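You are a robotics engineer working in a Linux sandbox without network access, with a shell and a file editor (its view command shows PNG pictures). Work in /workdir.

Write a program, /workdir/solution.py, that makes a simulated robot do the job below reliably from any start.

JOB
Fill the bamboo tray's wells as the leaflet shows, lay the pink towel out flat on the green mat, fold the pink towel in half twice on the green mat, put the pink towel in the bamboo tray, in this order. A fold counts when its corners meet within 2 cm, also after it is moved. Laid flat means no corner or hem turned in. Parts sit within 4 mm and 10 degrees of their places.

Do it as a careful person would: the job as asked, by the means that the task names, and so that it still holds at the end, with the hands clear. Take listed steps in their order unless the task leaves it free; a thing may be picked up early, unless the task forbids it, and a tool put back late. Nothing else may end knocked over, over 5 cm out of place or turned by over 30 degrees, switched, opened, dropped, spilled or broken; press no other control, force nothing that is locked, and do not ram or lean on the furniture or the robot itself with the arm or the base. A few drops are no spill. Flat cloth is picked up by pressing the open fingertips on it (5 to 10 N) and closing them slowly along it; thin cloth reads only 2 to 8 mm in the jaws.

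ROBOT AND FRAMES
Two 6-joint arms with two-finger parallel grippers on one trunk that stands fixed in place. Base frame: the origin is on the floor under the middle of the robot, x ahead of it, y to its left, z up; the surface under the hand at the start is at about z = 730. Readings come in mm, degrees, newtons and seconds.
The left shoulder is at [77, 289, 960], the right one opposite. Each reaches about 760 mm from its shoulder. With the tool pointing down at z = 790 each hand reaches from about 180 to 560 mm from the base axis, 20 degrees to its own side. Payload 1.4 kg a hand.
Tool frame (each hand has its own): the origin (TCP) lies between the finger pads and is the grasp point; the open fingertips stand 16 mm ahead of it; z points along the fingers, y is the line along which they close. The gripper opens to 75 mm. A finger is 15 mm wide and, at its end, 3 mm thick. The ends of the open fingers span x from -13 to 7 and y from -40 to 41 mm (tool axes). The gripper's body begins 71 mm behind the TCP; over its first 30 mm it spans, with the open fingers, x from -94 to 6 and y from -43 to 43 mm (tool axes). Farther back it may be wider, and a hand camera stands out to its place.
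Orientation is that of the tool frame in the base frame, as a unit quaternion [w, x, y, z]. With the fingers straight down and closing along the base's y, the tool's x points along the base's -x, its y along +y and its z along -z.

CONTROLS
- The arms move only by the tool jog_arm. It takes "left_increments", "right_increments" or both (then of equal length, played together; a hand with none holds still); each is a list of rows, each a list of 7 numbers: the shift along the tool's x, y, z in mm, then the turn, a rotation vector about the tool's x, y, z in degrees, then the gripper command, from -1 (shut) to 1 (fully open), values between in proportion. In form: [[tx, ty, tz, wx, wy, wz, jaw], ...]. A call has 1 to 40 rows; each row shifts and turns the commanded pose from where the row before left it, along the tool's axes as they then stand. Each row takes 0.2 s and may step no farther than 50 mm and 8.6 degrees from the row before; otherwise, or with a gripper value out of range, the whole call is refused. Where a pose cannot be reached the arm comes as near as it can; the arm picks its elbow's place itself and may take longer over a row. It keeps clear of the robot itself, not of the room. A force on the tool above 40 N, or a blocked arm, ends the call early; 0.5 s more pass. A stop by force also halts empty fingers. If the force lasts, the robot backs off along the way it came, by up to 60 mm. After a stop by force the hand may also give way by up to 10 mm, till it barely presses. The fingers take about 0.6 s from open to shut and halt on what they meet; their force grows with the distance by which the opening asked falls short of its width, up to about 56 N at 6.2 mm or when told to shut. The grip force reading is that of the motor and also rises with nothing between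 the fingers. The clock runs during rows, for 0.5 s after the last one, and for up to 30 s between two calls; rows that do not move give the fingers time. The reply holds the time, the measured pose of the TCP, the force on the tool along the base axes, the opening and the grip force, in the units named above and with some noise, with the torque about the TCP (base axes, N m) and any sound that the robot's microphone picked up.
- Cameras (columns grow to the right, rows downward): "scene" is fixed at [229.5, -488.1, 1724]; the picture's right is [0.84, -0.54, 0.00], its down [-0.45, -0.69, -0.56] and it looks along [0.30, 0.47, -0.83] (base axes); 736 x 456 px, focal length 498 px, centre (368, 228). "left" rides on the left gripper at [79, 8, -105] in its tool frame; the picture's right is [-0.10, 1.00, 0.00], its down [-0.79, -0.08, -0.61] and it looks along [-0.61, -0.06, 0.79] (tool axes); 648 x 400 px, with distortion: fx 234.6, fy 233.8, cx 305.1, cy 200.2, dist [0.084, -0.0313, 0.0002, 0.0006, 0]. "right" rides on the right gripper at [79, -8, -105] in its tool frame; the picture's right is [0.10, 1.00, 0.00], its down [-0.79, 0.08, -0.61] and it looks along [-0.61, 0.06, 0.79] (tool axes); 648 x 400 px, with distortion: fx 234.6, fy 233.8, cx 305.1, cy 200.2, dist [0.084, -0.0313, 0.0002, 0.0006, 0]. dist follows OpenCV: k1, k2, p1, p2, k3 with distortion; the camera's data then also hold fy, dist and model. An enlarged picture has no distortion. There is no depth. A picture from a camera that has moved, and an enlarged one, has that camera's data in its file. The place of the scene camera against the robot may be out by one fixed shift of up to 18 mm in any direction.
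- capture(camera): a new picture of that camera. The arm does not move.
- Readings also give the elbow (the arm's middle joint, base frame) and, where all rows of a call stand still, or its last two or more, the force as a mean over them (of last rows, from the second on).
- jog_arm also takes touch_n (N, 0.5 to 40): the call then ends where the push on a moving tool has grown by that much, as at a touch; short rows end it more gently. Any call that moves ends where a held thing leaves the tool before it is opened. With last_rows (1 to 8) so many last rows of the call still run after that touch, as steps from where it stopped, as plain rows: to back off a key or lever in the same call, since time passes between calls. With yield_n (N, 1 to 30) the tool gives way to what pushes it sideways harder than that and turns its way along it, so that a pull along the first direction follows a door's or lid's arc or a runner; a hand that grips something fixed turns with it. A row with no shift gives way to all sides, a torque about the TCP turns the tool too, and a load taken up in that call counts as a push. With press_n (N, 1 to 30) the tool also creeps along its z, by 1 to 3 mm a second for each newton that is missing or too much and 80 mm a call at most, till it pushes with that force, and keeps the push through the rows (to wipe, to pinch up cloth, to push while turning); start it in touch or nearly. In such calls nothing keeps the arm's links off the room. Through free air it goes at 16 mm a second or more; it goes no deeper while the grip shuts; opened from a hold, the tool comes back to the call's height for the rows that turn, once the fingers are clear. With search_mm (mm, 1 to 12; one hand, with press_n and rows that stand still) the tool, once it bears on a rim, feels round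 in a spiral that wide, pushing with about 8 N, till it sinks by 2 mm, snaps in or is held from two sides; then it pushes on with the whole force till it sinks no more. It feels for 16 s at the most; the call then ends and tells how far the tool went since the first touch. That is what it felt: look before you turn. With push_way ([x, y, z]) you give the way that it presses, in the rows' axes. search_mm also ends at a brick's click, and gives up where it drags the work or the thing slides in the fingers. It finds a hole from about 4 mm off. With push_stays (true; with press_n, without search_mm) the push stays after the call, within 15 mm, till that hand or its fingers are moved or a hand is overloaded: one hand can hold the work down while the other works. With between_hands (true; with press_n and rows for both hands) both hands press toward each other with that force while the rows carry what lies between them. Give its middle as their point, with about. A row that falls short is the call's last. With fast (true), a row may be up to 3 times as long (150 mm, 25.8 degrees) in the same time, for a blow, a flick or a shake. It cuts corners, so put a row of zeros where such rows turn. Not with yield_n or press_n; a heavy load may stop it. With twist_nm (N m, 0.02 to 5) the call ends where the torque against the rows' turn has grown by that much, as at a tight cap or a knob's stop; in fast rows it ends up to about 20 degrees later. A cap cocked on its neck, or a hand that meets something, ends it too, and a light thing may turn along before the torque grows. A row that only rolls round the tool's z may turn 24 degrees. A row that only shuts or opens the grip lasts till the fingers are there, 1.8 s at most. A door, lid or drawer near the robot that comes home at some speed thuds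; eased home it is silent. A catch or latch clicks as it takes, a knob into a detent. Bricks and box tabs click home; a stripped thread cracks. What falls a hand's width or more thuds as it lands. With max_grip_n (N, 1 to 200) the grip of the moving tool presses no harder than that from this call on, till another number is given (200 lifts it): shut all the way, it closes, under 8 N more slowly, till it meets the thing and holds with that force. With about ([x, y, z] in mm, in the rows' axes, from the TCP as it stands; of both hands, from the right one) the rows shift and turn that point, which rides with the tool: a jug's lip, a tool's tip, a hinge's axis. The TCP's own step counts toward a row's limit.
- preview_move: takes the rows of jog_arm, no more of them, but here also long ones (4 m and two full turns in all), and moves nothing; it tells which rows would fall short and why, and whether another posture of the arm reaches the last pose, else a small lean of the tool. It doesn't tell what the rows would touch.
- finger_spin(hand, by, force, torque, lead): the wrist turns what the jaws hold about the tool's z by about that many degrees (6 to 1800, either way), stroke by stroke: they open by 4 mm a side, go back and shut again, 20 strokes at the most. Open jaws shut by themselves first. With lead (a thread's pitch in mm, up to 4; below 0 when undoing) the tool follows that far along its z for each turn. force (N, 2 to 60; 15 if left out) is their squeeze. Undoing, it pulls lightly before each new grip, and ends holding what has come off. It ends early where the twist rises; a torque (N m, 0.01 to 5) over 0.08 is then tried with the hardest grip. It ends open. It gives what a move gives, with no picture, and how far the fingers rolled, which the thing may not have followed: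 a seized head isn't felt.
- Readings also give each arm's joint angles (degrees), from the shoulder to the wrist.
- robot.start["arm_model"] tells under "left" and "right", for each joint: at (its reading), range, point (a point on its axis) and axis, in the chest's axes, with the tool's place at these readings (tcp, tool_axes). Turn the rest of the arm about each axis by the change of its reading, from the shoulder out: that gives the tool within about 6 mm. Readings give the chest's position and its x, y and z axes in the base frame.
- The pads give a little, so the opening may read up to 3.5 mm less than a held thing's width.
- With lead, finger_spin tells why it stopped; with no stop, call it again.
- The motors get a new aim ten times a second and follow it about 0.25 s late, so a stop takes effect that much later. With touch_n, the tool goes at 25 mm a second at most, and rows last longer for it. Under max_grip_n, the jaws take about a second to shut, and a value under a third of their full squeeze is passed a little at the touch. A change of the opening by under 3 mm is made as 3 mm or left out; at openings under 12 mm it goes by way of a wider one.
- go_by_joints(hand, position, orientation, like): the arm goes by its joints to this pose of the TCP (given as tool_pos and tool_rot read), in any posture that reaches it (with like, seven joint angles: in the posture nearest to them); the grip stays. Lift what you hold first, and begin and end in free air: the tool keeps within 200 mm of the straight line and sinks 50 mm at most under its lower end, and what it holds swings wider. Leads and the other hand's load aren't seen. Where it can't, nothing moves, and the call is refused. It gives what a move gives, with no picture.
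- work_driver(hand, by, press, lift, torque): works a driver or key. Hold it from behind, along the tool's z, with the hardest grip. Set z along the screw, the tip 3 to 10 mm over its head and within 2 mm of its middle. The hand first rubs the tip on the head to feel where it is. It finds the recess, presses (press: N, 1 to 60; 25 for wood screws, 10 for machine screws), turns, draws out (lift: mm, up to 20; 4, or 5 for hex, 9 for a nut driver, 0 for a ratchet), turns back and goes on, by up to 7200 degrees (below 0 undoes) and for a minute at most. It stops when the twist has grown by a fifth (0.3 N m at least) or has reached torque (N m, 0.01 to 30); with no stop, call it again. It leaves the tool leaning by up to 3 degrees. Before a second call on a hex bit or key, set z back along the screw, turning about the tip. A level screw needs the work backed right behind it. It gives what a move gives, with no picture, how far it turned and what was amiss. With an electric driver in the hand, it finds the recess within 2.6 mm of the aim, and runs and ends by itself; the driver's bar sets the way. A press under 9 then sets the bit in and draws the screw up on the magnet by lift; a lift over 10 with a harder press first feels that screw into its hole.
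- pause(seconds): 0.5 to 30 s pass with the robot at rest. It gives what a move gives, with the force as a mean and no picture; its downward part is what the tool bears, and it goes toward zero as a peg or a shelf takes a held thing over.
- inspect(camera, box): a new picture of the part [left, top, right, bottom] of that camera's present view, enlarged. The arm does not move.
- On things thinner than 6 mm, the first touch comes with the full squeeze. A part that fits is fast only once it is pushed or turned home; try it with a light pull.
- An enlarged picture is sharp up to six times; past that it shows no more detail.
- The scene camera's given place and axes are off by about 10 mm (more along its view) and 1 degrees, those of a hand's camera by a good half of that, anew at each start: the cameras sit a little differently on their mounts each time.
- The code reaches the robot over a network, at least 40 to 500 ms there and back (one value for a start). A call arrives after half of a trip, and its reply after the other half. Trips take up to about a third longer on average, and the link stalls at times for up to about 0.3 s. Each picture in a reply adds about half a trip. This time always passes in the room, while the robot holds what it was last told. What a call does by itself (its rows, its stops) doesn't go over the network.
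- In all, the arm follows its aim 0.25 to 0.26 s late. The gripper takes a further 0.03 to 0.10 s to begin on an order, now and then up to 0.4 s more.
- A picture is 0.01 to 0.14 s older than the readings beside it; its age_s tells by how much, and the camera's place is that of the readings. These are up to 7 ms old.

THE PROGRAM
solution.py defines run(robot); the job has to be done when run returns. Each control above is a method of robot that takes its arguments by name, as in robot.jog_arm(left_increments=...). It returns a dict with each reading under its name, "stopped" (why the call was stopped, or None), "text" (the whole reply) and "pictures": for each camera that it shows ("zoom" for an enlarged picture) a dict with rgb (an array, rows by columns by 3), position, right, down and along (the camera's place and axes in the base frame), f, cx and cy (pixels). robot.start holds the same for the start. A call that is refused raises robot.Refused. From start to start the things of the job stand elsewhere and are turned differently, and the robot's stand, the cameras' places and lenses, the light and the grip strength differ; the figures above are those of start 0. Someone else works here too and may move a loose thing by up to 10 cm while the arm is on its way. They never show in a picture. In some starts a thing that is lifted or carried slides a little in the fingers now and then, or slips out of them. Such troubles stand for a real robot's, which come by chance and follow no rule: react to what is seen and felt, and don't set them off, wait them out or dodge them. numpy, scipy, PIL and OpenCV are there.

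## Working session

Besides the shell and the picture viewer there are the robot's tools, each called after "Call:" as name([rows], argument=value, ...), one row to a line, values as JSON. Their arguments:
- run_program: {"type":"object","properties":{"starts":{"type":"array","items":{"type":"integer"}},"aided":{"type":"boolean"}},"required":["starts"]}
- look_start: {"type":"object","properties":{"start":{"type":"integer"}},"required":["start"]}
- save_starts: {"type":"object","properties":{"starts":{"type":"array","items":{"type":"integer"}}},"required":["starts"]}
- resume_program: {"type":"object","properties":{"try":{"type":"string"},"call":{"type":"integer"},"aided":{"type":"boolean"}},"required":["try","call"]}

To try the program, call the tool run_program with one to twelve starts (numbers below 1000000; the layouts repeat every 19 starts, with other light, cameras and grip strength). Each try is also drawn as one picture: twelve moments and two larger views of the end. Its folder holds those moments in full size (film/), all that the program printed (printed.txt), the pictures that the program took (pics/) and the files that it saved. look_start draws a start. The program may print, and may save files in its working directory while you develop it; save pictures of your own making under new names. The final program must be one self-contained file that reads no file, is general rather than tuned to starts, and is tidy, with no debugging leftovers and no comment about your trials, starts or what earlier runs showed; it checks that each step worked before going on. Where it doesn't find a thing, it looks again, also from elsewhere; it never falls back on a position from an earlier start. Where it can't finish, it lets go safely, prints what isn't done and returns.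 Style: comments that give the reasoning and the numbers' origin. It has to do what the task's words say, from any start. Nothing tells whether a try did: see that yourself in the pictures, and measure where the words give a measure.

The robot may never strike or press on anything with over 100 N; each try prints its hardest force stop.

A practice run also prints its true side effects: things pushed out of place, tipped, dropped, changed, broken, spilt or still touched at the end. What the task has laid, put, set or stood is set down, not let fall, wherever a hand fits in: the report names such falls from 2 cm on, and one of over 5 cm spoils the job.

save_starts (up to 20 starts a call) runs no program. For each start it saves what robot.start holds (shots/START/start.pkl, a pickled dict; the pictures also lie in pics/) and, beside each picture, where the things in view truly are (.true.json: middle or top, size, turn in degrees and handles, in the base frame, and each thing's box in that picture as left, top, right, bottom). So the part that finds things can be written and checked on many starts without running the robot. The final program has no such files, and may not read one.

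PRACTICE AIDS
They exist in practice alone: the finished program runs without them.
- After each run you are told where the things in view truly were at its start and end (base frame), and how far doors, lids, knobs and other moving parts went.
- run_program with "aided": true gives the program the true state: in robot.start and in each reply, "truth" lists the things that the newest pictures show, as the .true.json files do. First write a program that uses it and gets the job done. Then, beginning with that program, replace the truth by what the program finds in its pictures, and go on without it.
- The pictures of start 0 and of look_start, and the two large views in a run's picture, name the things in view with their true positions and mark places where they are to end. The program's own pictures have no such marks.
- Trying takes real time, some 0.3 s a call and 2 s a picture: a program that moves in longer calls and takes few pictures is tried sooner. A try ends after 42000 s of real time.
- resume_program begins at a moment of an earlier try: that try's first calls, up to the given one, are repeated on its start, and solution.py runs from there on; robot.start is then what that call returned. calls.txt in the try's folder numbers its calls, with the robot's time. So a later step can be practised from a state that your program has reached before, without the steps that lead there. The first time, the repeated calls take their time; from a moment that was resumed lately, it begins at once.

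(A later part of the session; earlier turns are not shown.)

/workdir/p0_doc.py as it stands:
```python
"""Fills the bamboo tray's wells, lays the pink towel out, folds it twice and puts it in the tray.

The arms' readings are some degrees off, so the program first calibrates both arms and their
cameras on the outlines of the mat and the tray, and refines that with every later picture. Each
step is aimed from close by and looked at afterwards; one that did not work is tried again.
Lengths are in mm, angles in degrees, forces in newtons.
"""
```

```bash
cd /workdir; sed -n 272,305p p6_cloth.py; cat p5_towel.py
```

```text
                + max(0, 340 - length(goal - tip.point))**2 / 300 + 25 * (hand == "left") + 25 * (side > 0)
                - 70 * unit(goal - tip.point) @ unit(tip.point - cloth.outline.mean(0)))
        if not near_other(hand, tip.point):
            options += [(cost + plan.cost / 2, tip, plan, goal)
                        for plan in (plan_tip(rig, hand, tip, outward) for outward in (False, True))]
    cost, tip, plan, goal = min(options, key=lambda option: option[0], default=[math.inf] * 4)
    if cost == math.inf:
        raise Trouble("no hand can reach a corner of the towel")
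    note("TOW", plan.hand, plan.point, goal, bearing(-plan.axes[:, 0]))  # DEV
    tried.append(tip.point)
    rig.travel({other(plan.hand): rest_pose(other(plan.hand))})
    if pinch_tip(rig, cloth, tip, plan) and raise_cloth(rig, [plan.hand], 40):
        tow(rig, plan.hand, goal, work)


# ---------------------------------------------------------------------------------------------
# Folding it and putting it away
# ---------------------------------------------------------------------------------------------

def fold_along(rig, cloth, sheet, work):
    """The first fold. Each hand pinches the middle of a short hem; lifted, the halves hang side by
    side, and they are laid down away from the robot. False if the hands cannot reach the hems."""
    def middle(picture, point):
        """An error here counts twice in the fold, so the hem is measured again from close by."""
        ends = [hem_seen(picture, rig.calibration.mat, point, side * sheet.across, 8) for side in (1, -1)]
        note("HEM", [end and (end[0] - point) @ sheet.across for end in ends])  # DEV
        whole = all(ends) and abs(length(ends[0][0] - ends[1][0]) - TOWEL_SHORT) < 16
        return (ends[0][0] + ends[1][0]) / 2 if whole else point, 0

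    plans = [plan_pinch(rig, hand, end - 14 * SIDE[hand] * sheet.along, bearing(-SIDE[hand] * sheet.along))
             for hand, end in zip(HANDS, sheet.corners.mean(1)[::-1])]
    if max(plan.cost for plan in plans) == math.inf:
        return False
    rig.travel({"right": rest_pose("right")})


# ---------------------------------------------------------------------------------------------
# Seeing the towel
# ---------------------------------------------------------------------------------------------

TOWEL_LONG, TOWEL_SHORT = 418.0, 276.0  # measured on the towel lying flat
LAYER = 6.0  # what each layer adds to the folded towel's height

Tip = collections.namedtuple("Tip", "index point inward angle blunt sides square")


def glares(rgb):
    return (rgb[..., 0] > 240) & (rgb[..., 2] >= rgb[..., 1])


def shows_towel(rgb):
    return (is_pink(rgb) > 0.3) | glares(rgb)


def sort_cloth(picture, points, mat):
    """Masks of the points that show the towel's pink, bare ground, glare on the mat (which only
    the towel is bright enough for), and anything at all."""
    view = picture.colours(points) * ~behind_beam(points, picture.place)[..., None]
    u, v, _ = from_base(mat, points).transpose(2, 0, 1)
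    glare = glares(view) & (in_box(u, v, MAT_HALF[0] - 15, MAT_HALF[1] - 15) > 0)
    pale = ndimage.binary_erosion((is_pale(view) > 0.7) & (is_pink(view) < 0.1) & ~glare,
                                  iterations=2)  # blurred edges are pale too, but thin
    bare = (is_mat(view) > 0.6) | (is_wood(view) > 0.8) | pale
    return np.array([is_pink(view) > 0.3, bare, glare, view.max(-1) > 8])


def hem_seen(picture, mat, point, outward, spread):
    """Where a picture from close by shows the towel to end `outward` of a point on it, and which
    way is truly outward there. A line is fitted to its edge over `spread` mm to either side; where
    that edge is hidden, the result is None."""
    sideways, aside, steps = np.cross(Z, outward), np.linspace(-spread, spread, 15), np.arange(0, 170, 0.5)
    points = at_height(point, MAT_Z + LAYER - 1) + aside[:, None, None] * sideways + steps[:, None] * outward
    pink, bare, glare, seen = sort_cloth(picture, points, mat)
    cloth, beyond = (ndimage.binary_opening(mask, np.ones((1, 5))) for mask in (pink | glare, bare))
    ends = (steps * (cloth & (beyond.cumsum(1) == 0))).max(1)
    # What follows the edge may be too shadowed to tell, but it must not be the hand itself.
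    clear = (ends > 0) & (seen & (abs(steps - ends[:, None] - 6) < 3)).any(1)
    if clear.sum() < 8:
        return None
    slope, distance = stats.theilslopes(ends[clear], aside[clear], method="joint")[:2]
    return point + distance * outward, unit(outward - slope * sideways)


def corner_seen(picture, mat, corner, outward, hem):
    """Measures a corner that is known to about a centimetre. Its hem runs the way `hem` and faces
    `outward`. Gives the corner and that way anew, or as they were if an edge is hidden."""
    end = hem_seen(picture, mat, corner - 20 * outward + 45 * hem, outward, 32)
    side = hem_seen(picture, mat, corner - 20 * outward + 28 * hem, -hem, 8)
    if end is None or side is None or end[1] @ outward < 0.95:
        return corner, hem
    hem = unit(hem - (hem @ end[1]) * end[1])
    return end[0] + (side[0] - end[0]) @ hem * hem, hem


def evenly(line, step):
    """A closed line, smoothed a little and with its points `step` apart."""
    line = ndimage.gaussian_filter1d(line, 1.0, axis=0, mode="wrap")
    line = np.vstack([line, line[:1]])
    along = np.r_[0, np.cumsum(length(np.diff(line, axis=0)))]
    return np.stack([np.interp(np.arange(0, along[-1], step), along, k) for k in line.T], 1)


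class Cloth:
    """The towel's footprint at the height z: what some picture shows pink and none shows bare,
    so that several views carve away what a heap's height adds to each."""

    def __init__(self, pictures, mat, z):
        plan = Plan(mat[:2] - (350, 490), mat[:2] + (350, 490), 2)
        points = plan.points(z)
        pink, bare, glare, seen = np.any([sort_cloth(p, points, mat) for p in pictures], 0)
        labels, count = ndimage.label(ndimage.binary_opening((pink | glare) & ~bare, np.ones((3, 3))))
        self.area, self.z, self.mat = 0.0, z, mat.copy()
        if not count:
            return
        mask = labels == 1 + np.argmax(ndimage.sum(pink, labels, range(1, count + 1)))
        mask = ndimage.binary_fill_holes(ndimage.binary_closing(mask, np.ones((3, 3))))
        contour = max(cv2.findContours(np.uint8(mask), cv2.RETR_EXTERNAL, cv2.CHAIN_APPROX_NONE)[0],
                      key=len)[:, 0]
        self.area = mask.sum() * plan.cell**2
        self.whole = (ndimage.binary_dilation(mask, iterations=3) & ~mask & ~seen).sum() < 12
        self.outline = evenly(points[contour[:, 1], contour[:, 0]], 2.0)

    def tips(self):
        """Where the outline comes to a point, judged over 30 mm to either side. `blunt` is the
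        angle over 10 mm: about 110 degrees for a true corner, and more for a rounded fold."""
        line = self.outline
        before, after, *close = (unit(np.roll(line, k, 0) - line) for k in (15, -15, 5, -5))
        inward = unit(before + after)
        angle, blunt = (np.degrees(np.arccos(np.clip((a * b).sum(1), -1, 1)))
                        for a, b in ((before, after), close))
        blunt = ndimage.minimum_filter1d(blunt, 5, mode="wrap")
        winding = np.cross(line, np.roll(line, -1, 0))[:, 2].sum()
        angle[np.cross(after, before)[:, 2] * winding < 0] = 180  # a notch is no tip
        sharpest = (angle == ndimage.minimum_filter1d(angle, 21, mode="wrap")) & (angle < 140)
        tips = []
        for k in np.flatnonzero(sharpest):
            # A corner that lies out has two straight hems, 80 mm long at least, at a right angle.
            hems = [line.take(k + way * np.arange(5, 41), 0, mode="wrap") for way in (-1, 1)]
            sides = [unit(hem[-1] - hem[0]) for hem in hems]
            bow = max(abs(np.cross(hem - hem[0], side)[:, 2]).max() for hem, side in zip(hems, sides))
            square = ramp(abs(sides[0] @ sides[1]), 0.4, 0.15) * ramp(bow, 8, 3)
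            tips.append(Tip(k, line[k], inward[k], angle[k], blunt[k], sides, square))
        return tips

    def shift_seen(self, picture, point, radius, expected=0 * Z):
        """How far off a picture from close by shows the outline around a point to be, the nearest
        parts counting most; None if no shift within 25 mm of the expected one makes it fit."""
        plan, most = Plan(point[:2] - radius, point[:2] + radius + 0.5, 1), 25
        pink, bare, _, _ = sort_cloth(picture, plan.points(self.z), self.mat)
        votes = (1.0 * pink - bare) / (1 + (2.5 * length(plan.xy - point[:2]) / radius) ** 4)
        inside = np.full(np.array(votes.shape) + 2 * most, -1, np.float32)
        cv2.fillPoly(inside, [np.int32(((self.outline + expected)[:, :2] - plan.low + most)[:, ::-1].round())], 1)
        misfit = (abs(votes).sum() - cv2.matchTemplate(inside, np.float32(votes), cv2.TM_CCORR)) / 2
        shifts = most - np.indices(misfit.shape).transpose(1, 2, 0)
        best = np.unravel_index(np.argmin(misfit + min(4, radius / 20) * length(shifts)), misfit.shape)
        note("shift", shifts[best], misfit[best] / radius, abs(votes).sum() / radius**2)  # DEV
        fits = misfit[best] < 14 * radius and abs(shifts[best]).max() < most
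        return vec(*shifts[best], 0) + expected if fits else None


class Sheet:
    """The four sides that fit a Cloth's outline best; dragging bows a hem by a centimetre, so
    long sides are parabolas. `along` is the direction of the longer two that is nearest to a given
    way; `across` points to the right of it. corners[a][b] is at the end -along (a = 0) or +along
    (a = 1), and on the side -across or +across."""

    def __init__(self, cloth, way):
        _, (first, second), angle = cv2.minAreaRect(np.float32(cloth.outline[:, :2]))
        along = toward(angle + 90 * (second > first))
        along *= 1 if along @ way > 0 else -1
        axes = np.stack([along, np.cross(along, Z)])
        local = cloth.outline @ axes.T
        low, high = local.min(0), local.max(0)
        local, half = (local - (low + high) / 2), (high - low) / 2
        nearest = np.argmin(half - abs(local), 1)
        sides, self.waviness = {}, 0.0
        for k, side in itertools.product((0, 1), (0, 1)):
            some = local[(nearest == k) & ((local[:, k] > 0) == side) & (abs(local[:, 1 - k]) < half[1 - k] - 20)]
            sides[k, side] = np.poly1d(np.polyfit(some[:, 1 - k], some[:, k], 1 + (half[1 - k] > 120))
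                                       if len(some) > 10 else 0)
            self.waviness = max([self.waviness, *abs(sides[k, side](some[:, 1 - k]) - some[:, k])])
        self.corners = np.zeros((2, 2, 3))
        for a, b in itertools.product((0, 1), (0, 1)):
            meet = vec(0, 0)
            for k in (0, 1) * 3:
                meet[k] = np.clip(sides[k, (a, b)[k]](meet[1 - k]), -half[k] - 30, half[k] + 30)
            self.corners[a, b] = ((low + high) / 2 + meet) @ axes + MAT_Z * Z
        self.middle = self.corners.mean((0, 1))
        self.lengths = length(self.corners[1] - self.corners[0])
        self.widths = length(self.corners[:, 1] - self.corners[:, 0])
        self.along = unit((self.corners[1] - self.corners[0]).sum(0))
        self.across = np.cross(self.along, Z)
        # A corner that is turned in leaves a gap between the outline and where its sides meet.
        self.gaps = length((cloth.outline[:, None, None] - self.corners)[..., :2]).min(0)

    def measures(self, lengths, widths, gap):
        """Whether both long and both short sides lie within these bounds and no corner is missing."""
        return (all(lengths[0] < side < lengths[1] for side in self.lengths)
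                and all(widths[0] < side < widths[1] for side in self.widths)
                and max(self.gaps.max(), self.waviness) < gap)


def long_hems(cloth):
    """Pairs of tips, the left one first, by how likely they are the ends of a long hem: about as
    far apart as that hem is long, with the outline running straight from one to the other, and
    best of all square corners whose sides point at each other. A likely pair scores over -50."""
    def likelihood(pair):
        way = pair[0].point - pair[1].point
        first, last = sorted(tip.index for tip in pair)
        aside = np.roll(abs(np.cross(cloth.outline - pair[0].point, unit(way))[:, 2]), -first)
        bow = min(aside[:last - first].max(), aside[last - first:].max())
        score = -max(0.7 * (TOWEL_LONG - 10 - length(way)), 2.5 * (length(way) - TOWEL_LONG - 10), 0)
        score -= 1.5 * max(bow - 20, 0)
        for tip in pair:
            aligned = max(abs(side @ unit(way)) for side in tip.sides)
            score += 40 * tip.square * ramp(aligned, 0.85, 0.97) - max(tip.angle - 100, 0) / 2
        return score

    pairs = itertools.combinations(sorted(cloth.tips(), key=lambda tip: -tip.point[1]), 2)
    return sorted(((likelihood(pair), *pair) for pair in pairs), key=lambda entry: -entry[0])


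def see_towel(rig, expected, layers=1):
    """Looks at the towel where it is expected, from at least two sides and until all of its
    outline has been seen. If it is not there, the whole mat is searched."""
    mat, pictures = rig.calibration.mat, []
    thirds = [to_base(mat, [(u - 60, v + dv, MAT_Z) for u in (-200, 0, 150) for dv in (-150, 150)])
              for v in (250, -250, 0)]
    for _ in range(7):
        pictures.append(look_over(rig, expected, pictures))
        cloth = Cloth(pictures, rig.calibration.mat, MAT_Z + min(layers * LAYER - 1, 16))
        if cloth.area > 0.08 * TOWEL_LONG * TOWEL_SHORT:
            expected = cloth.outline[::15]
            if cloth.whole and len(pictures) >= 2 + (layers == 1 and cloth.area < 0.4 * TOWEL_LONG * TOWEL_SHORT):
                keep("cloth", pictures[-1], outline=cloth.outline, tips=[tuple(t)[1:] for t in cloth.tips()], area=cloth.area)  # DEV
                return cloth
        elif thirds:
            expected = thirds.pop(0)
    raise Trouble("the towel cannot be seen whole")


def corners_apart(rig, packet, floor):
    """How far apart the four corners of the towel are that lies folded twice on this floor. From
    above, its top layer is a smooth face that no sharp edge crosses. That layer goes the longest way
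    round the folds, so its corner is the innermost; the farthest one shows in the outline beyond it."""
    out, aside = np.mgrid[-50:22:0.25, -50:22:0.25]
    points = (at_height(packet.corners[1, 0], floor + 4 * LAYER)
              + out[..., None] * packet.along - aside[..., None] * packet.across)
    frame = points[::287, ::287].reshape(4, 3)
    whole = look_over(rig, frame, backs=range(0, 250, 25), heights=(260,))
    picture = rig.close_up(whole, frame, 3)
    _KEPT[-1].update(tag="gap", packet=packet.corners, along=packet.along, floor=floor)  # DEV
    # Glare leaves green unsaturated the longest. A shadow's edge is as steep blurred as it is
    # unblurred, and so drops out of the difference.
    light = np.log(picture.colours(points)[..., 1] + 10)
    sharp = np.hypot(*(ndimage.gaussian_filter(light, np.roll((1.5, 6), k), np.roll((1, 0), k))
                       - ndimage.gaussian_filter(light, np.roll((4, 6), k), np.roll((1, 0), k))
                       for k in (0, 1)))
    top, low = (ndimage.binary_opening(shows_towel(cv2.GaussianBlur(picture.colours(level), (0, 0), 1.5)),
                                       iterations=3) for level in (points, points - 2 * LAYER * Z))
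    if not top[:80, :80].any():
        return math.inf
    smooth = top & (sharp < 3.5 * np.median(sharp[top]))
    labels, _ = ndimage.label(ndimage.binary_erosion(smooth, iterations=2, border_value=1))
    face = labels == 1 + np.bincount(labels[:80, :80].ravel(), minlength=2)[1:].argmax()
    corner = np.unravel_index(np.argmax(np.where(face, out + aside, -np.inf)), face.shape)
    out, aside = out - out[corner], aside - aside[corner]
    # The blur ends the face 2.5 mm short of either hem.
    return (np.hypot(out, aside) * (low & (out >= 0) & (aside >= 0))).max() - 3.5
```

```bash
cd /workdir; cat p4_parts.py
```

```text
# ---------------------------------------------------------------------------------------------
# Seeing the parts. They are known by their bodies' colours, since glare can bleach their tops.
# ---------------------------------------------------------------------------------------------

def is_milky(rgb):
    red, blue, light = chroma(rgb)
    return ramp(red, -0.12, -0.05) * ramp(abs(blue + 0.08), 0.26, 0.16) * ramp(
        red, 0.28, 0.2) * ramp(light, 45, 70)


def is_red(rgb):
    red, blue, _ = chroma(rgb)
    return ramp(red, 0.6, 0.85) * ramp(blue, -0.55, -0.35)


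def is_blue(rgb):
    red, blue, light = chroma(rgb)
    return ramp(red, 0.0, -0.1) * ramp(blue, 0.12, 0.22) * ramp(light, 30, 50)


def is_yellow(rgb):
    red, blue, _ = chroma(rgb)
    return ramp(red, 0.58, 0.45) * ramp(blue, -0.8, -1.05)


def is_mauve(rgb):
    """Purple to pink, as the bamboo's glow makes the block's sides."""
    red, blue, light = chroma(rgb)
    return ramp(red, -0.02, 0.05) * ramp(blue, 0.0, 0.08) * ramp(light, 25, 40)


def is_purple(rgb):
    red, blue, _ = chroma(rgb)
    return is_mauve(rgb) * ramp(blue, 0.1, 0.17) * ramp(blue - 0.45 * red, 0.0, 0.07)


# In the leaflet's order, which is also that of the wells. `levels` are (height above the foot,
# radius) of slices that have the part's colour, and `width` is that of its top. It is gripped at
# the height `hold` with the force `grip`: a bottle by its cap, the fingertips ending 4 mm or more
# above its shoulder, and the block low and firmly, so that a push on its foot cannot tilt it.
Part = collections.namedtuple("Part", "name colour levels width hold grip square")
PARTS = (Part("base coat", is_milky, ((74, 5), (58, 5), (43, 7)), 16, 62, 25, False),
         Part("colour coat", is_red, ((23, 11),), 16, 62, 25, False),
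         Part("gloss coat", is_blue, ((25, 11),), 16, 62, 25, False),
         Part("nail oil", is_yellow, ((16, 11),), 16, 62, 25, False),
         Part("sanding block", is_mauve, ((68, 10), (10, 11)), 25, 54, 33, True))
PART_HEIGHT, SHOULDER_HEIGHT, BLOCK_HALF = 74.0, 39.3, 12.2


def ground_at(tray, point):
    """The height of what a part would stand on here: the mat, the tray's floor or a well's."""
    u, v, _ = from_base(tray, point)
    if abs(u) > TRAY_HALF[0] or abs(v) > TRAY_HALF[1]:
        return MAT_Z
    return WELL_FLOOR_Z if v > RACK_FROM_V else TRAY_FLOOR_Z


def spot_part(calibration, pictures, part, around, radius):
    """Roughly where the part's foot is, within `radius` of a place, and how well that fits, up to
    1: its colour in all of its slices, and not in a ring around the first of them."""
    plan = Plan(around[:2] - radius - 30, around[:2] + radius + 30, 2)
    offsets = np.hypot(*np.mgrid[-12:13, -12:13]) * plan.cell

    def mean_in(shape, layer):
        return cv2.filter2D(np.float32(layer), -1, np.float32(shape / shape.sum()))

    total, views = 0, 0
    for picture in pictures:
        slices = [(plan.view(picture, TRAY_FLOOR_Z + height), offsets <= size)
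                  for height, size in part.levels]
        seen = np.min([mean_in(disc, view.max(-1) > 0) for view, disc in slices], 0)
        seen *= length(plan.xy - picture.place[:2]) < 1.3 * (picture.place[2] - MAT_Z)
        score = np.min([mean_in(disc, part.colour(view)) for view, disc in slices], 0)
        if part.colour is is_milky:
            # Glaring wood is milky too, but has no spot that outshines three quarters of what is
            # 12 mm around it. The nail oil's white cap has one, over a yellow body.
            shine = mean_in(offsets <= 4, np.log(slices[0][0][..., 2] + 6))
            beside = [np.roll(shine, np.int32(6.5 * toward(a)[:2]), (0, 1)) for a in range(0, 360, 45)]
            score *= ramp(shine - np.sort(beside, 0)[5], 0.05, 0.6)
            score -= 3 * mean_in(offsets <= 13, is_yellow(plan.view(picture, TRAY_FLOOR_Z + 16)))
        else:
            if part.square:  # unlike the towel it is clearly purple on top
                score *= ramp(mean_in(slices[0][1], is_purple(slices[0][0])), 0, 0.4)
            score -= mean_in(abs(offsets - 20) < 2, part.colour(slices[0][0]))
        total, views = total + seen * score, views + seen
    u, v, _ = from_base(calibration.mat, plan.points(0)).transpose(2, 0, 1)
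    score = (total / (views + 0.2) * in_box(u, v, MAT_HALF[0] - 20, MAT_HALF[1] - 20)
             * (length(plan.xy - around[:2]) <= radius))
    cell = np.unravel_index(score.argmax(), score.shape)
    foot = at_height(plan.xy[cell], 0)
    return at_height(foot, ground_at(calibration.tray, foot)), score[cell]


def fit_top(picture, part, guess, reach, yaws=(0,)):
    """The middle and turn of a part's top in an enlarged picture, within `reach` of a guess at the
    right height, and its outline's contrast: 0.5 or more for a true top. The outline goes where
    the colour steps across each of its eight pieces and not along them; the root of each step is
    taken so that no single strong edge can win."""
    best = (guess, yaws[0], 0.0)
    for step, span in ((0.8, reach), (0.15, 0.9)):
        plan = Plan(best[0][:2] - span - 24, best[0][:2] + span + 24, step / 2)
        view = plan.view(picture, guess[2])
        view[~picture.holds(picture.project(plan.points(guess[2])))] = np.nan
        view = cv2.GaussianBlur(view, (0, 0), max(0.25 / plan.cell, 1.2))
        view = np.log(view + 25)  # steps count alike in light and in shadow
        shifts = np.arange(-span, span + 0.01, step)
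        middles = best[0][:2] + np.stack(np.meshgrid(shifts, shifts), -1).reshape(-1, 1, 2)

        def steps(rim, way):
            cells = [((middles + (rim + side * step * way)[:, :2] - plan.low) / plan.cell)
                     .astype(np.float32) for side in (0.75, -0.75)]
            outer, inner = (cv2.remap(view, c[..., 1], c[..., 0], cv2.INTER_LINEAR) for c in cells)
            return np.nan_to_num(outer - inner).reshape(-1, 8, 5, 3)

        best = (*best[:2], -1.0)
        radii = np.arange(*(11.7, 12.6) if part.square else (5.6, 8.3), max(step / 2, 0.2))
        for yaw, radius in itertools.product(yaws, radii):
            if part.square:
                out = np.repeat([toward(yaw + 90 * k) for k in range(4)], 10, 0)
                rim = radius * out + np.cross(Z, out) * np.tile(np.linspace(-10, 10, 10), 4)[:, None]
            else:
                out = np.array([toward(angle) for angle in range(0, 360, 9)])
                rim = radius * out
            across, along = length(steps(rim, out).mean(2)), length(steps(rim, np.cross(Z, out)))
            score = np.sqrt(np.maximum(across - along.mean(2), 0)).mean(1)
            if score.max() > best[2]:
                best = (at_height(middles[score.argmax(), 0], guess[2]), yaw, score.max())
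        if step > 0.5:
            contrast = best[2]
            yaws = best[1] + np.arange(-3, 3.1, 0.5) if part.square else yaws
    return best[0], best[1], contrast


def part_edges(part):
    """Points and tangents, five to a piece, of the level edges that a hand's camera sees on a part
    in its jaws; the foot is the origin and x points to the camera. The first set tells best where
    the part is along the pads, the second how far it has slid."""
    if part.square:  # the near edge of its foot; the far edge of its top
        return [straight((x, -8, z), (x, 8, z), -X, 0.79)
                for x, z in ((BLOCK_HALF, 0), (-BLOCK_HALF, PART_HEIGHT))]
    # The rim of the glass foot and the cap's lower end; with them, the white ring on its top.
    low = np.vstack([np.roll(circle(z * Z, radius, count), seen // 2, 0)[:seen]
                     for z, radius, count, seen in ((0.2, 13.8, 76, 30), (39.3, 8, 38, 15))])
    return low, np.vstack([low, circle(PART_HEIGHT * Z, 6.9, 30)])


def edge_contrast(picture, part, points, tangents):
    """For each piece of five points, the root of how much more the colour changes across it than
    along it, in 1.2 mm. For the block only purple counts, as the rack's edges run beside its own."""
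    per_mm = picture.focal[0] / 160  # a held part is about 160 mm from the camera
    view = cv2.GaussianBlur(picture.rgb, (0, 0), 0.3 * per_mm)
    view = np.dstack([ramp(chroma(view)[1], -0.1, 0.4)] * 3) if part.square else np.log(view + 25)
    pixels = picture.project(points)
    way = unit(picture.project(points + tangents) - pixels)
    right, down = (cv2.remap(cv2.Sobel(view, -1, *order) * per_mm * 1.2 / 8,
                             *np.float32(pixels).transpose(2, 0, 1), cv2.INTER_LINEAR)
                   for order in ((1, 0), (0, 1)))
    across, along = ((right * a + down * b).reshape(len(points), -1, 5, 3)
                     for a, b in ((way[..., 1:], -way[..., :1]), (way[..., :1], way[..., 1:])))
    return np.sqrt(np.maximum(length(across.mean(2)) - length(along).mean(2), 0))


def well_of(calibration, number):
    return to_base(calibration.tray, (WELL_U[number], WELL_V, WELL_FLOOR_Z))


def shows_tray(picture):
    return picture.fitted[1:].sum() >= 25


def view_tray(rig, earlier=()):
    """A picture of the tray from above. If the tray isn't where it was, it is found anew."""
    calibration = rig.calibration
    for _ in range(3):
        corners = to_base(calibration.tray, [(u, v, PARTS_TOP) for u in (-110, 0, 110)
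                                             for v in (-150, 0, 165)])
        pictures = [look_over(rig, corners, earlier)]
        if shows_tray(pictures[0]):
            return pictures[0]
        pictures.append(look_over(rig, corners, [*earlier, *pictures]))
        refit_tray(rig, pictures)
    raise Trouble("the tray cannot be made out")


def find_parts(rig, seated, views):
    """The feet of all five parts; those in `seated` are in their wells. At least so many views
    are taken, and more until every other part has been seen."""
    calibration, pictures = rig.calibration, []
    for _ in range(4):
        pictures.append(view_tray(rig, pictures))
        spots = [(well_of(calibration, number), 1) if number in seated
                 else spot_part(calibration, pictures, part, at_height(calibration.tray, 0), 260)
                 for number, part in enumerate(PARTS)]
        spots = dev_spots(rig, spots)  # DEV
        if len(pictures) >= views and min(s for _, s in spots) > (0.3 if len(pictures) == 1 else 0.2):
            feet = [foot for foot, _ in spots]
            rig.standing = [(*from_base(calibration.tray, foot)[:2], 18, 18) for foot in feet]
            return feet
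    raise Trouble("not all of the parts can be seen standing")


# ---------------------------------------------------------------------------------------------
# Filling the wells
# ---------------------------------------------------------------------------------------------

PADS = vec(-3, 0, 0)  # the middle of the pads, which goes on a part's axis
CARRY_GAP = 34  # under a carried part: more than it can slide before it leaves the fingers
# Outer corners of a finger (x, thickness, z in tool axes), which widens like a wedge from its end.
FINGER_POINTS = np.array([(x, thick, z) for z, back, thick in ((16, -13, 3), (8, -20, 5.5), (0, -28, 8), (-20, -46, 14))
                          for x in (back, back / 2, 0, 7)], float)


def part_pose(part, foot, axes):
    return foot + part.hold * Z - axes @ PADS, axes


def finger_points(pose, opening):
    finger = FINGER_POINTS + Y * opening / 2
    return pose[0] + np.vstack([finger, finger * (1, -1, 1)]) @ pose[1].T


def finger_gap(pose, opening, cylinders):
    """The least distance between the fingers and upright cylinders (foot, radius, height)."""
    points = finger_points(pose, opening)
    return min(np.maximum(length((points - foot)[:, :2]) - radius, points[:, 2] - foot[2] - height).min()
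               for foot, radius, height in cylinders)


def plan_grasp(rig, number, feet, yaw):
    """The hand, its axes at the part, and its turn on the way to the well. The part stays upright,
    so one pitch has to reach both places; and it is turned no more than it must be."""
    part, foot, well = PARTS[number], feet[number], well_of(rig.calibration, number)
    others = [(feet[k], radius, height) for k in range(len(PARTS)) if k != number
              for radius, height in ((17 if PARTS[k].square else 9, PART_HEIGHT), (15, SHOULDER_HEIGHT))]
    square_up = wrap(rig.calibration.tray[2] - yaw, 90) if part.square else 0
    options = []
    for hand in HANDS:
        radial = bearing(well - ARM_BASE[hand])
        for heading, pitch, spin in itertools.product(
                yaw + np.arange(0, 360, 90 if part.square else 15), range(-20, 41, 5),
                (0, 90, -90) if part.square else (0, 40, -40)):
            cost = (abs(pitch - 5) + abs(wrap(heading - radial)) / 6 + 2 * abs(spin)
                    + length(well - ARM_BASE[hand]) / 10)
            options.append((cost, hand, heading, pitch, spin + square_up))
    for _, hand, heading, pitch, spin in sorted(options):
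        axes = attitude(heading, pitch)
        ends = [(foot, axes, part.width + 26), (well, turn(Z * spin) @ axes, part.width + 9)]
        if all(rig.room(hand, *part_pose(part, point + up * Z, held)) > 2
               and finger_gap(part_pose(part, point, held), opening, others) > 1.5
               for point, held, opening in ends for up in (0, 119 - part.hold)):
            return hand, axes, spin
    raise Trouble(f"no hand can take the {part.name} to its well")


def way_to_well(tray, start, number, others):
    """Places for a carried part's foot up to the front of its well. It goes round the others
    just above the tray's floor, and over them only if it must."""
    gate = to_base(tray, (WELL_U[number], WELL_V - 48, 0))
    others = np.array(others) * (1, 1, 0)
    nodes = np.vstack([start * (1, 1, 0), gate] + [circle(foot, 48, 8)[:, 0] for foot in others])
    legs = nodes[None] - nodes[:, None]
    costs = length(legs) + 1e-3
    for foot in others:
        along = np.clip(((foot - nodes[:, None]) * legs).sum(-1) / costs**2, 0, 1)
        costs[length(nodes[:, None] + along[..., None] * legs - foot) < 41] = np.inf
    _, before = csgraph.dijkstra(costs, indices=1, return_predecessors=True)
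    if before[0] < 0:
        return [at_height(point, PARTS_TOP + CARRY_GAP) for point in (start, to_base(tray, (WELL_U[number], WELL_V, 0)))]
    node, way = 0, [nodes[0]]
    while node != 1:
        way += [*np.linspace(nodes[node], nodes[before[node]], 2 + int(costs[node, before[node]] / 15))[1:]]
        node = before[node]
    u, v, _ = from_base(tray, way).T
    from_walls = np.min([TRAY_HALF[0] - abs(u), v + TRAY_HALF[1], RACK_FROM_V - v], 0)
    return [at_height(point, RACK_Z + CARRY_GAP - (RACK_Z - TRAY_FLOOR_Z) * ramp(gap, 26, 46))
            for point, gap in zip(way, from_walls)]


def sight_part(rig, hand, part, foot):
    """Looks at a part close before the open hand, and gives its foot and its turn; None if it or
    the tray has been moved away, or if it doesn't stand upright."""
    picture = rig.look(hand)
    rough, score = spot_part(rig.calibration, [picture], part, foot, 30)
    note("sight", part.name, rough - foot, score, picture.fitted)  # DEV
    rough, score = dev_spots(rig, [(rough, score)], PARTS.index(part))[0]  # DEV
    if score < 0.15 or not shows_tray(picture):
        return None
    top = rough + PART_HEIGHT * Z
    close = rig.close_up(picture, circle(top, 36, 8)[:, 0], 0)
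    top, yaw, contrast = fit_top(close, part, top, 12, rig.calibration.tray[2]
                                 + np.arange(-45, 45, 5 if part.square else 90))
    note("top", top - rough, yaw, contrast)  # DEV
    return (top - PART_HEIGHT * Z, yaw) if contrast > 0.42 else None


def press_down(rig, hand, force, openings, **options):
    """Lets the hand creep straight down till it presses with that force, a row for each opening."""
    down = [round(float(k), 3) for k in -rig.pose(hand)[1][2]]
    return rig.grip({hand: openings}, press_n=force, push_way=down, **options)


HELD_BOX = (205, 70, 405, 275)  # holds all of a gripped part


class Held:
    """A part that a hand has just gripped where it stood; the pads have centred and squared it."""

    def __init__(self, rig, hand, part, foot):
        self.rig, self.hand, self.part = rig, hand, part
        place, axes = rig.pose(hand)
        self.foot_in_tool = (foot - place) @ axes * (1, 0, 1)
        self.heading = bearing(axes[:, 1]) - 90
        self.pitch = math.degrees(math.atan2(-axes[2, 0], -axes[2, 2]))
        # A bottle's faint edges tell its place about as well as the look before the grip did.
        self.edges = part_edges(part)
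        self.follow(self.snap(), self.edges[0], X, (-7, 7), 1 if part.square else 0.5)

    def snap(self):
        picture = self.rig.snap(self.hand, HELD_BOX)
        keep("held", picture)  # DEV
        return picture

    def follow(self, picture, edges, way, limits, trust=1.0, least=0.0):
        """Finds how far the part's edges lie off along a way (in the axes of part_edges) and takes
        that into account, unless it is less than `least`."""
        place, axes = picture.tool
        near = unit(at_height(axes[:, 0], 0))
        upright = np.stack([near, np.cross(Z, near), Z], 1)
        offsets = np.arange(*limits, 0.25)
        shifts = (offsets[:, None, None] * way + np.array([-Y, 0 * Y, Y])).reshape(-1, 1, 3)
        points = place + axes @ self.foot_in_tool + (shifts + edges[:, 0]) @ upright.T
        score = edge_contrast(picture, self.part, points, edges[:, 1] @ upright.T).mean(1)
        score = score.reshape(-1, 3).max(1)
        offset = offsets[np.argmax(score - 0.004 * abs(offsets))]
        note("follow", way, offset, score.max())  # DEV
        if score.max() > 0.3 and abs(offset) >= least:
            self.foot_in_tool = self.foot_in_tool + trust * offset * (upright @ way) @ axes

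    def check(self):
        """Follows what has happened to the lifted part: it may slide, and the soft block may also
        tilt, which moves its foot along the pads. False if the part has slipped out."""
        if self.is_there():
            picture = self.snap()
            self.follow(picture, self.edges[1], -Z, (-6, 31), least=4.5)
            if self.part.square:
                self.follow(picture, self.edges[0], X, (-12, 12))
        return self.is_there()

    def foot(self):
        place, axes = self.rig.pose(self.hand)
        return place + axes @ self.foot_in_tool

    def pose(self, foot, heading):
        axes = attitude(heading, self.pitch)
        return foot - axes @ self.foot_in_tool, axes

    def is_there(self):
        give = 11 if self.part.square else 3.5  # foam reads thinner the harder it is held
        return -give < self.rig.width[self.hand] - self.part.width < 3


def take_part(rig, number, feet):
    """Grips a part by its top. Gives it as Held, with the heading that it needs at its well; None
    if it was not where it had been seen."""
    part, calibration = PARTS[number], rig.calibration
    yaw = calibration.tray[2]
    for _ in range(3):
        planned, planned_yaw = feet[number], yaw
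        hand, axes, spin = plan_grasp(rig, number, feet, yaw)
        note("plan", part.name, hand, bearing(-axes[:, 0]), math.degrees(math.asin(-axes[2, 0])), spin)  # DEV
        rig.travel({hand: part_pose(part, planned + (114 - part.hold) * Z, axes), other(hand): rest_pose(other(hand))},
                   {hand: part.width + 26}, rest=2)
        seen = sight_part(rig, hand, part, planned)
        if seen is None:
            return None
        feet[number], yaw = seen[0], seen[1] if part.square else yaw
        if length(feet[number] - planned) < 10 and abs(yaw - planned_yaw) < 8:
            break
    else:
        return None
    axes, in_tray = turn(Z * (yaw - planned_yaw)) @ axes, from_base(calibration.tray, feet[number])
    if not rig.move({hand: [part_pose(part, feet[number] + up * Z, axes) for up in (96 - part.hold, 0)]}, 70, rest=1):
        return None
    # A finger that met the cap first would tip the bottle, so the hand is centred once more.
    picture = rig.look(hand)
    feet[number] = to_base(calibration.tray, in_tray)
    note("centre", picture.fitted, (rig.pose(hand)[0] - part_pose(part, feet[number], axes)[0]) @ axes)  # DEV
    rig.settle({hand: part_pose(part, feet[number], axes)}, within=1.5, tries=2)
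    rig.grip({hand: [part.width + 8, 0]}, rest=1, max_grip_n=part.grip)
    held = Held(rig, hand, part, feet[number])
    dev_held(rig, held, "gripped", look=True)  # DEV
    return (held, held.heading + spin) if held.is_there() else None


def lower_part(rig, held, number, heading, along):
    """Brings the foot down to the mouth of its well, `along` mm off in the pads' direction. Coming
    down in steps takes out what friction has left, on the side where it will stay."""
    def above(height):
        return held.pose(at_height(well_of(rig.calibration, number), RACK_Z + height)
                         + along * toward(heading), heading)

    for height in (10, 7, 4.5, 3, 2):
        rig.move({held.hand: [above(height)]}, 30, rest=1)
        if height == 7:
            rig.look(held.hand)
        if height < 5 and length((rig.pose(held.hand)[0] - above(0)[0])[:2]) < 0.9:
            break
    rig.move({held.hand: [above(-3)]}, 30, rest=1)


def sink_part(rig, held, number, heading):
    """Lowers the held part into its well, aiming by pictures of the rack. True once it is in.
    A bottle has 1.5 mm all round and its rounded foot finds the way from 1 mm more; the pads centre
    it between them but not along them, so if it lands on the rim it is tried a step farther along.
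    The block has only 1 mm and a sharp edge, but is held firmly enough to feel its way in."""
    hand, square = held.hand, held.part.square

    def depth():
        return RACK_Z - held.foot()[2]

    for along in (0, 0, -2.3, 2.3) if square else (0, -2.3, 2.3, -4.6, 4.6, 0):
        above = at_height(well_of(rig.calibration, number), RACK_Z + CARRY_GAP)
        rig.move({hand: [held.pose(above, heading)]}, 80, rest=2)
        if not shows_tray(rig.look(hand)) or not held.check():
            return False
        dev_held(rig, held, "hover", number, look=True)  # DEV
        heading += wrap(rig.calibration.tray[2] - heading, 90) * square
        lower_part(rig, held, number, heading, along)
        before = -math.inf
        while before + 3 < depth() < RACK_Z - WELL_FLOOR_Z - 2:
            before = depth()
            press_down(rig, hand, 3, [0] * 10)
            dev_held(rig, held, f"pressed {along}", number)  # DEV
        if square and depth() < 8:
            press_down(rig, hand, 3, [0] * 6, search_mm=5)
            rig.calibration.loosen_tray(6)
            dev_held(rig, held, f"pressed search", number)  # DEV
        if depth() >= 12:
            return held.is_there()
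        rig.calibration.loosen_tray(2)
        rig.shift({hand: (depth() + 8) * Z}, 40)
    return False


def leave_part(rig, hand, part):
    """Opens by 4 mm a side, which keeps the fingers off the next well's part, and rises clear."""
    rig.grip({hand: max(rig.width[hand], part.width + 8)}, rest=1)
    place, axes = rig.pose(hand)
    above = at_height(place, max(place[2], PARTS_TOP + 42))
    rig.move({hand: [(above, axes)]}, 100)
    rig.grip({hand: 55}, rest=1)


def seat_part(rig, number, feet):
    """One try at taking a part to its well; it ends with the hands empty and above the parts.
    True if the part is then seen standing in its well."""
    taken = take_part(rig, number, feet)
    sunk = False
    if taken is not None:
        held, heading = taken
        start, hand = feet[number], held.hand
        way = way_to_well(rig.calibration.tray, start, number, feet[:number] + feet[number + 1:])
        stages = list(zip(way, np.linspace(held.heading, heading, len(way))))
        rig.move({hand: [held.pose(*stages[0])]}, 50, rest=1)
        if held.check():
            rig.move({hand: [held.pose(*stage) for stage in stages]}, 110)
        sunk = held.is_there() and sink_part(rig, held, number, heading)
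        if not sunk and held.is_there():  # back to where it stood, to be gripped afresh
            rig.move({hand: [held.pose(*stage) for stage in stages[::-1]]}, 80, rest=1)
            if held.check():
                rig.move({hand: [held.pose(start + 3 * Z, held.heading)]}, 40)
                press_down(rig, hand, 3, [0] * 8)
    for low in [hand for hand in HANDS if rig.pose(hand)[0][2] < PARTS_TOP + 35]:
        leave_part(rig, low, PARTS[number])
    if not sunk:
        return False
    rig.calibration.empty_wells.discard(number)
    picture = rig.look(hand)
    top = well_of(rig.calibration, number) + PART_HEIGHT * Z
    seen, _, contrast = fit_top(rig.close_up(picture, circle(top, 25, 8)[:, 0], 0), PARTS[number],
                                top, 7, [rig.calibration.tray[2]])
    note("seated?", seen - top, contrast)  # DEV
    return contrast > 0.4 and length(seen - top) < 5


def fill_wells(rig):
    seated = set()
    for number, part in enumerate(PARTS):
        for attempt in range(5):
            # In a single view glare may pass for the white base coat, and parts may hide others.
            if seat_part(rig, number, find_parts(rig, seated, 1 if number and not attempt else 2)):
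                seated.add(number)
                break
            rig.calibration.empty_wells.add(number)
        else:
            raise Trouble(f"the {part.name} does not go into its well")
```

```bash
cd /workdir; ls; ls runs 2>/dev/null | tail -30; cat lg; cat last; cat p9_run.py; cat build.py
```

```text
build.py
cv.py
dev.py
devhead.py
exp.py
exp_flat1.py
exp_flip.py
exp_hem.py
exp_open.py
exp_prev.py
exp_put.py
exp_put2.py
exphead.py
fit0.py
kv.py
last
layouts.pkl
lg
lib.py
montage.py
mv.py
old_exphead.txt
old_p5.txt
p0_doc.py
p1_base.py
p2_see.py
p3_move.py
p4_parts.py
p5_towel.py
p6_094.txt
p6_095.txt
p6_cloth.py
p9_run.py
pics
poses.pkl
poses13.pkl
ps.py
qs.py
queue.txt
runs
shots
show.py
sol_082_dev.py
solution.py
start0
t1.py
t10.py
t11.py
t12.py
t13.py
t14.py
t15.py
t16.py
t17.py
t18.py
t19.py
t2.py
t20.py
t21.py
t22.py
t23.py
t24.py
t25.py
t26.py
t27.py
t28.py
t29.py
t3.py
t30.py
t31.py
t32.py
t33.py
t34.py
t35.py
t36.py
t37.py
t38.py
t39.py
t4.py
t40.py
t41.py
t42.py
t43.py
t44.py
t45.py
t46.py
t47.py
t48.py
t49.py
t5.py
t50.py
t51.py
t52.py
t6.py
t7.py
t8.py
t9.py
t_stats.py
v
xlib.py
094_start8
095_start19
095_start20
095_start21
095_start22
095_start23
095_start26
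095_start27
095_start30
095_start31
095_start32
095_start33
095_start36
096_start30
097_start30
098_start30
099_start30
100_start30
101_start38
101_start39
101_start40
101_start41
101_start42
101_start43
101_start44
101_start45
101_start46
101_start47
101_start48
101_start49
#!/bin/bash
# lg run [pattern] : log without noise
f=$(ls -d /workdir/runs/*$1 | tail -1); grep -v -e ' observe ' -e ' fits ' $f/log.txt | grep -E "${2:-.}" | cut -c1-${3:-200}
#!/bin/bash
# last n regex [width]: logs of the last n runs
for f in $(ls -d /workdir/runs/* | tail -$1); do echo "== $(basename $f)"; grep -v -e ' observe ' -e ' fits ' $f/log.txt | grep -E "$2" | cut -c1-${3:-200}; done


# ---------------------------------------------------------------------------------------------
# The job
# ---------------------------------------------------------------------------------------------

def run(robot):
    rig = Rig(robot)
    rig = make_rig(robot)  # DEV
    left_to_do = "the wells are not all filled, and the towel is not folded and in the tray"
    try:
        pictures = survey(rig)
        heap = Cloth(pictures, rig.calibration.mat, MAT_Z + LAYER)
        fill_wells(rig)
        left_to_do = "the towel is not folded and in the tray"
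        rig.standing = [(0, WELL_V, 100, 20)]
        apart = fold_towel(rig, heap.outline[::15] if heap.area
                           else circle(at_height(heap.mat, MAT_Z), 200, 12)[:, 0])
        print("The job is done." if apart <= 20 else
              f"Not done: the towel is in the tray, but its corners are {apart:.0f} mm apart.")
    except (Trouble, robot.Refused) as trouble:
        note(_tb.format_exc())  # DEV
        print(f"Not done: {left_to_do} ({trouble}).")
    try:
        release(rig)
        rig.travel({hand: rest_pose(hand) for hand in HANDS}, {hand: FULL_OPENING for hand in HANDS})
    except (Trouble, robot.Refused) as trouble:
        print(f"The hands could not be brought to rest ({trouble}).")
import sys,glob,re
mode=sys.argv[1] if len(sys.argv)>1 else 'dev'
parts=sorted(glob.glob('p[1-8]_*.py'))
body=''.join(open(p).read() for p in parts)
if mode=='final':
    src=open('p0_doc.py').read()+body+open('p9_run.py').read()
    src=''.join(l for l in src.splitlines(True) if not l.rstrip().endswith('# DEV'))
else:
    src=open('devhead.py').read()+body+open('exphead.py').read()+open('p9_run.py' if mode=='dev' else mode).read()
    src+='''
_run=run
def run(robot):
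    try: _run(robot)
    except Exception as e: note(_tb.format_exc()); print('EXC',repr(e)[:200])
    finally: finish()
'''
open('solution.py','w').write(src); compile(src,'solution.py','exec')
open('lib.py','w').write('def note(*a):\n    if VERBOSE[0]: print(*a)\nVERBOSE=[0]\ndef keep(*a,**k): pass\n'+body)
```

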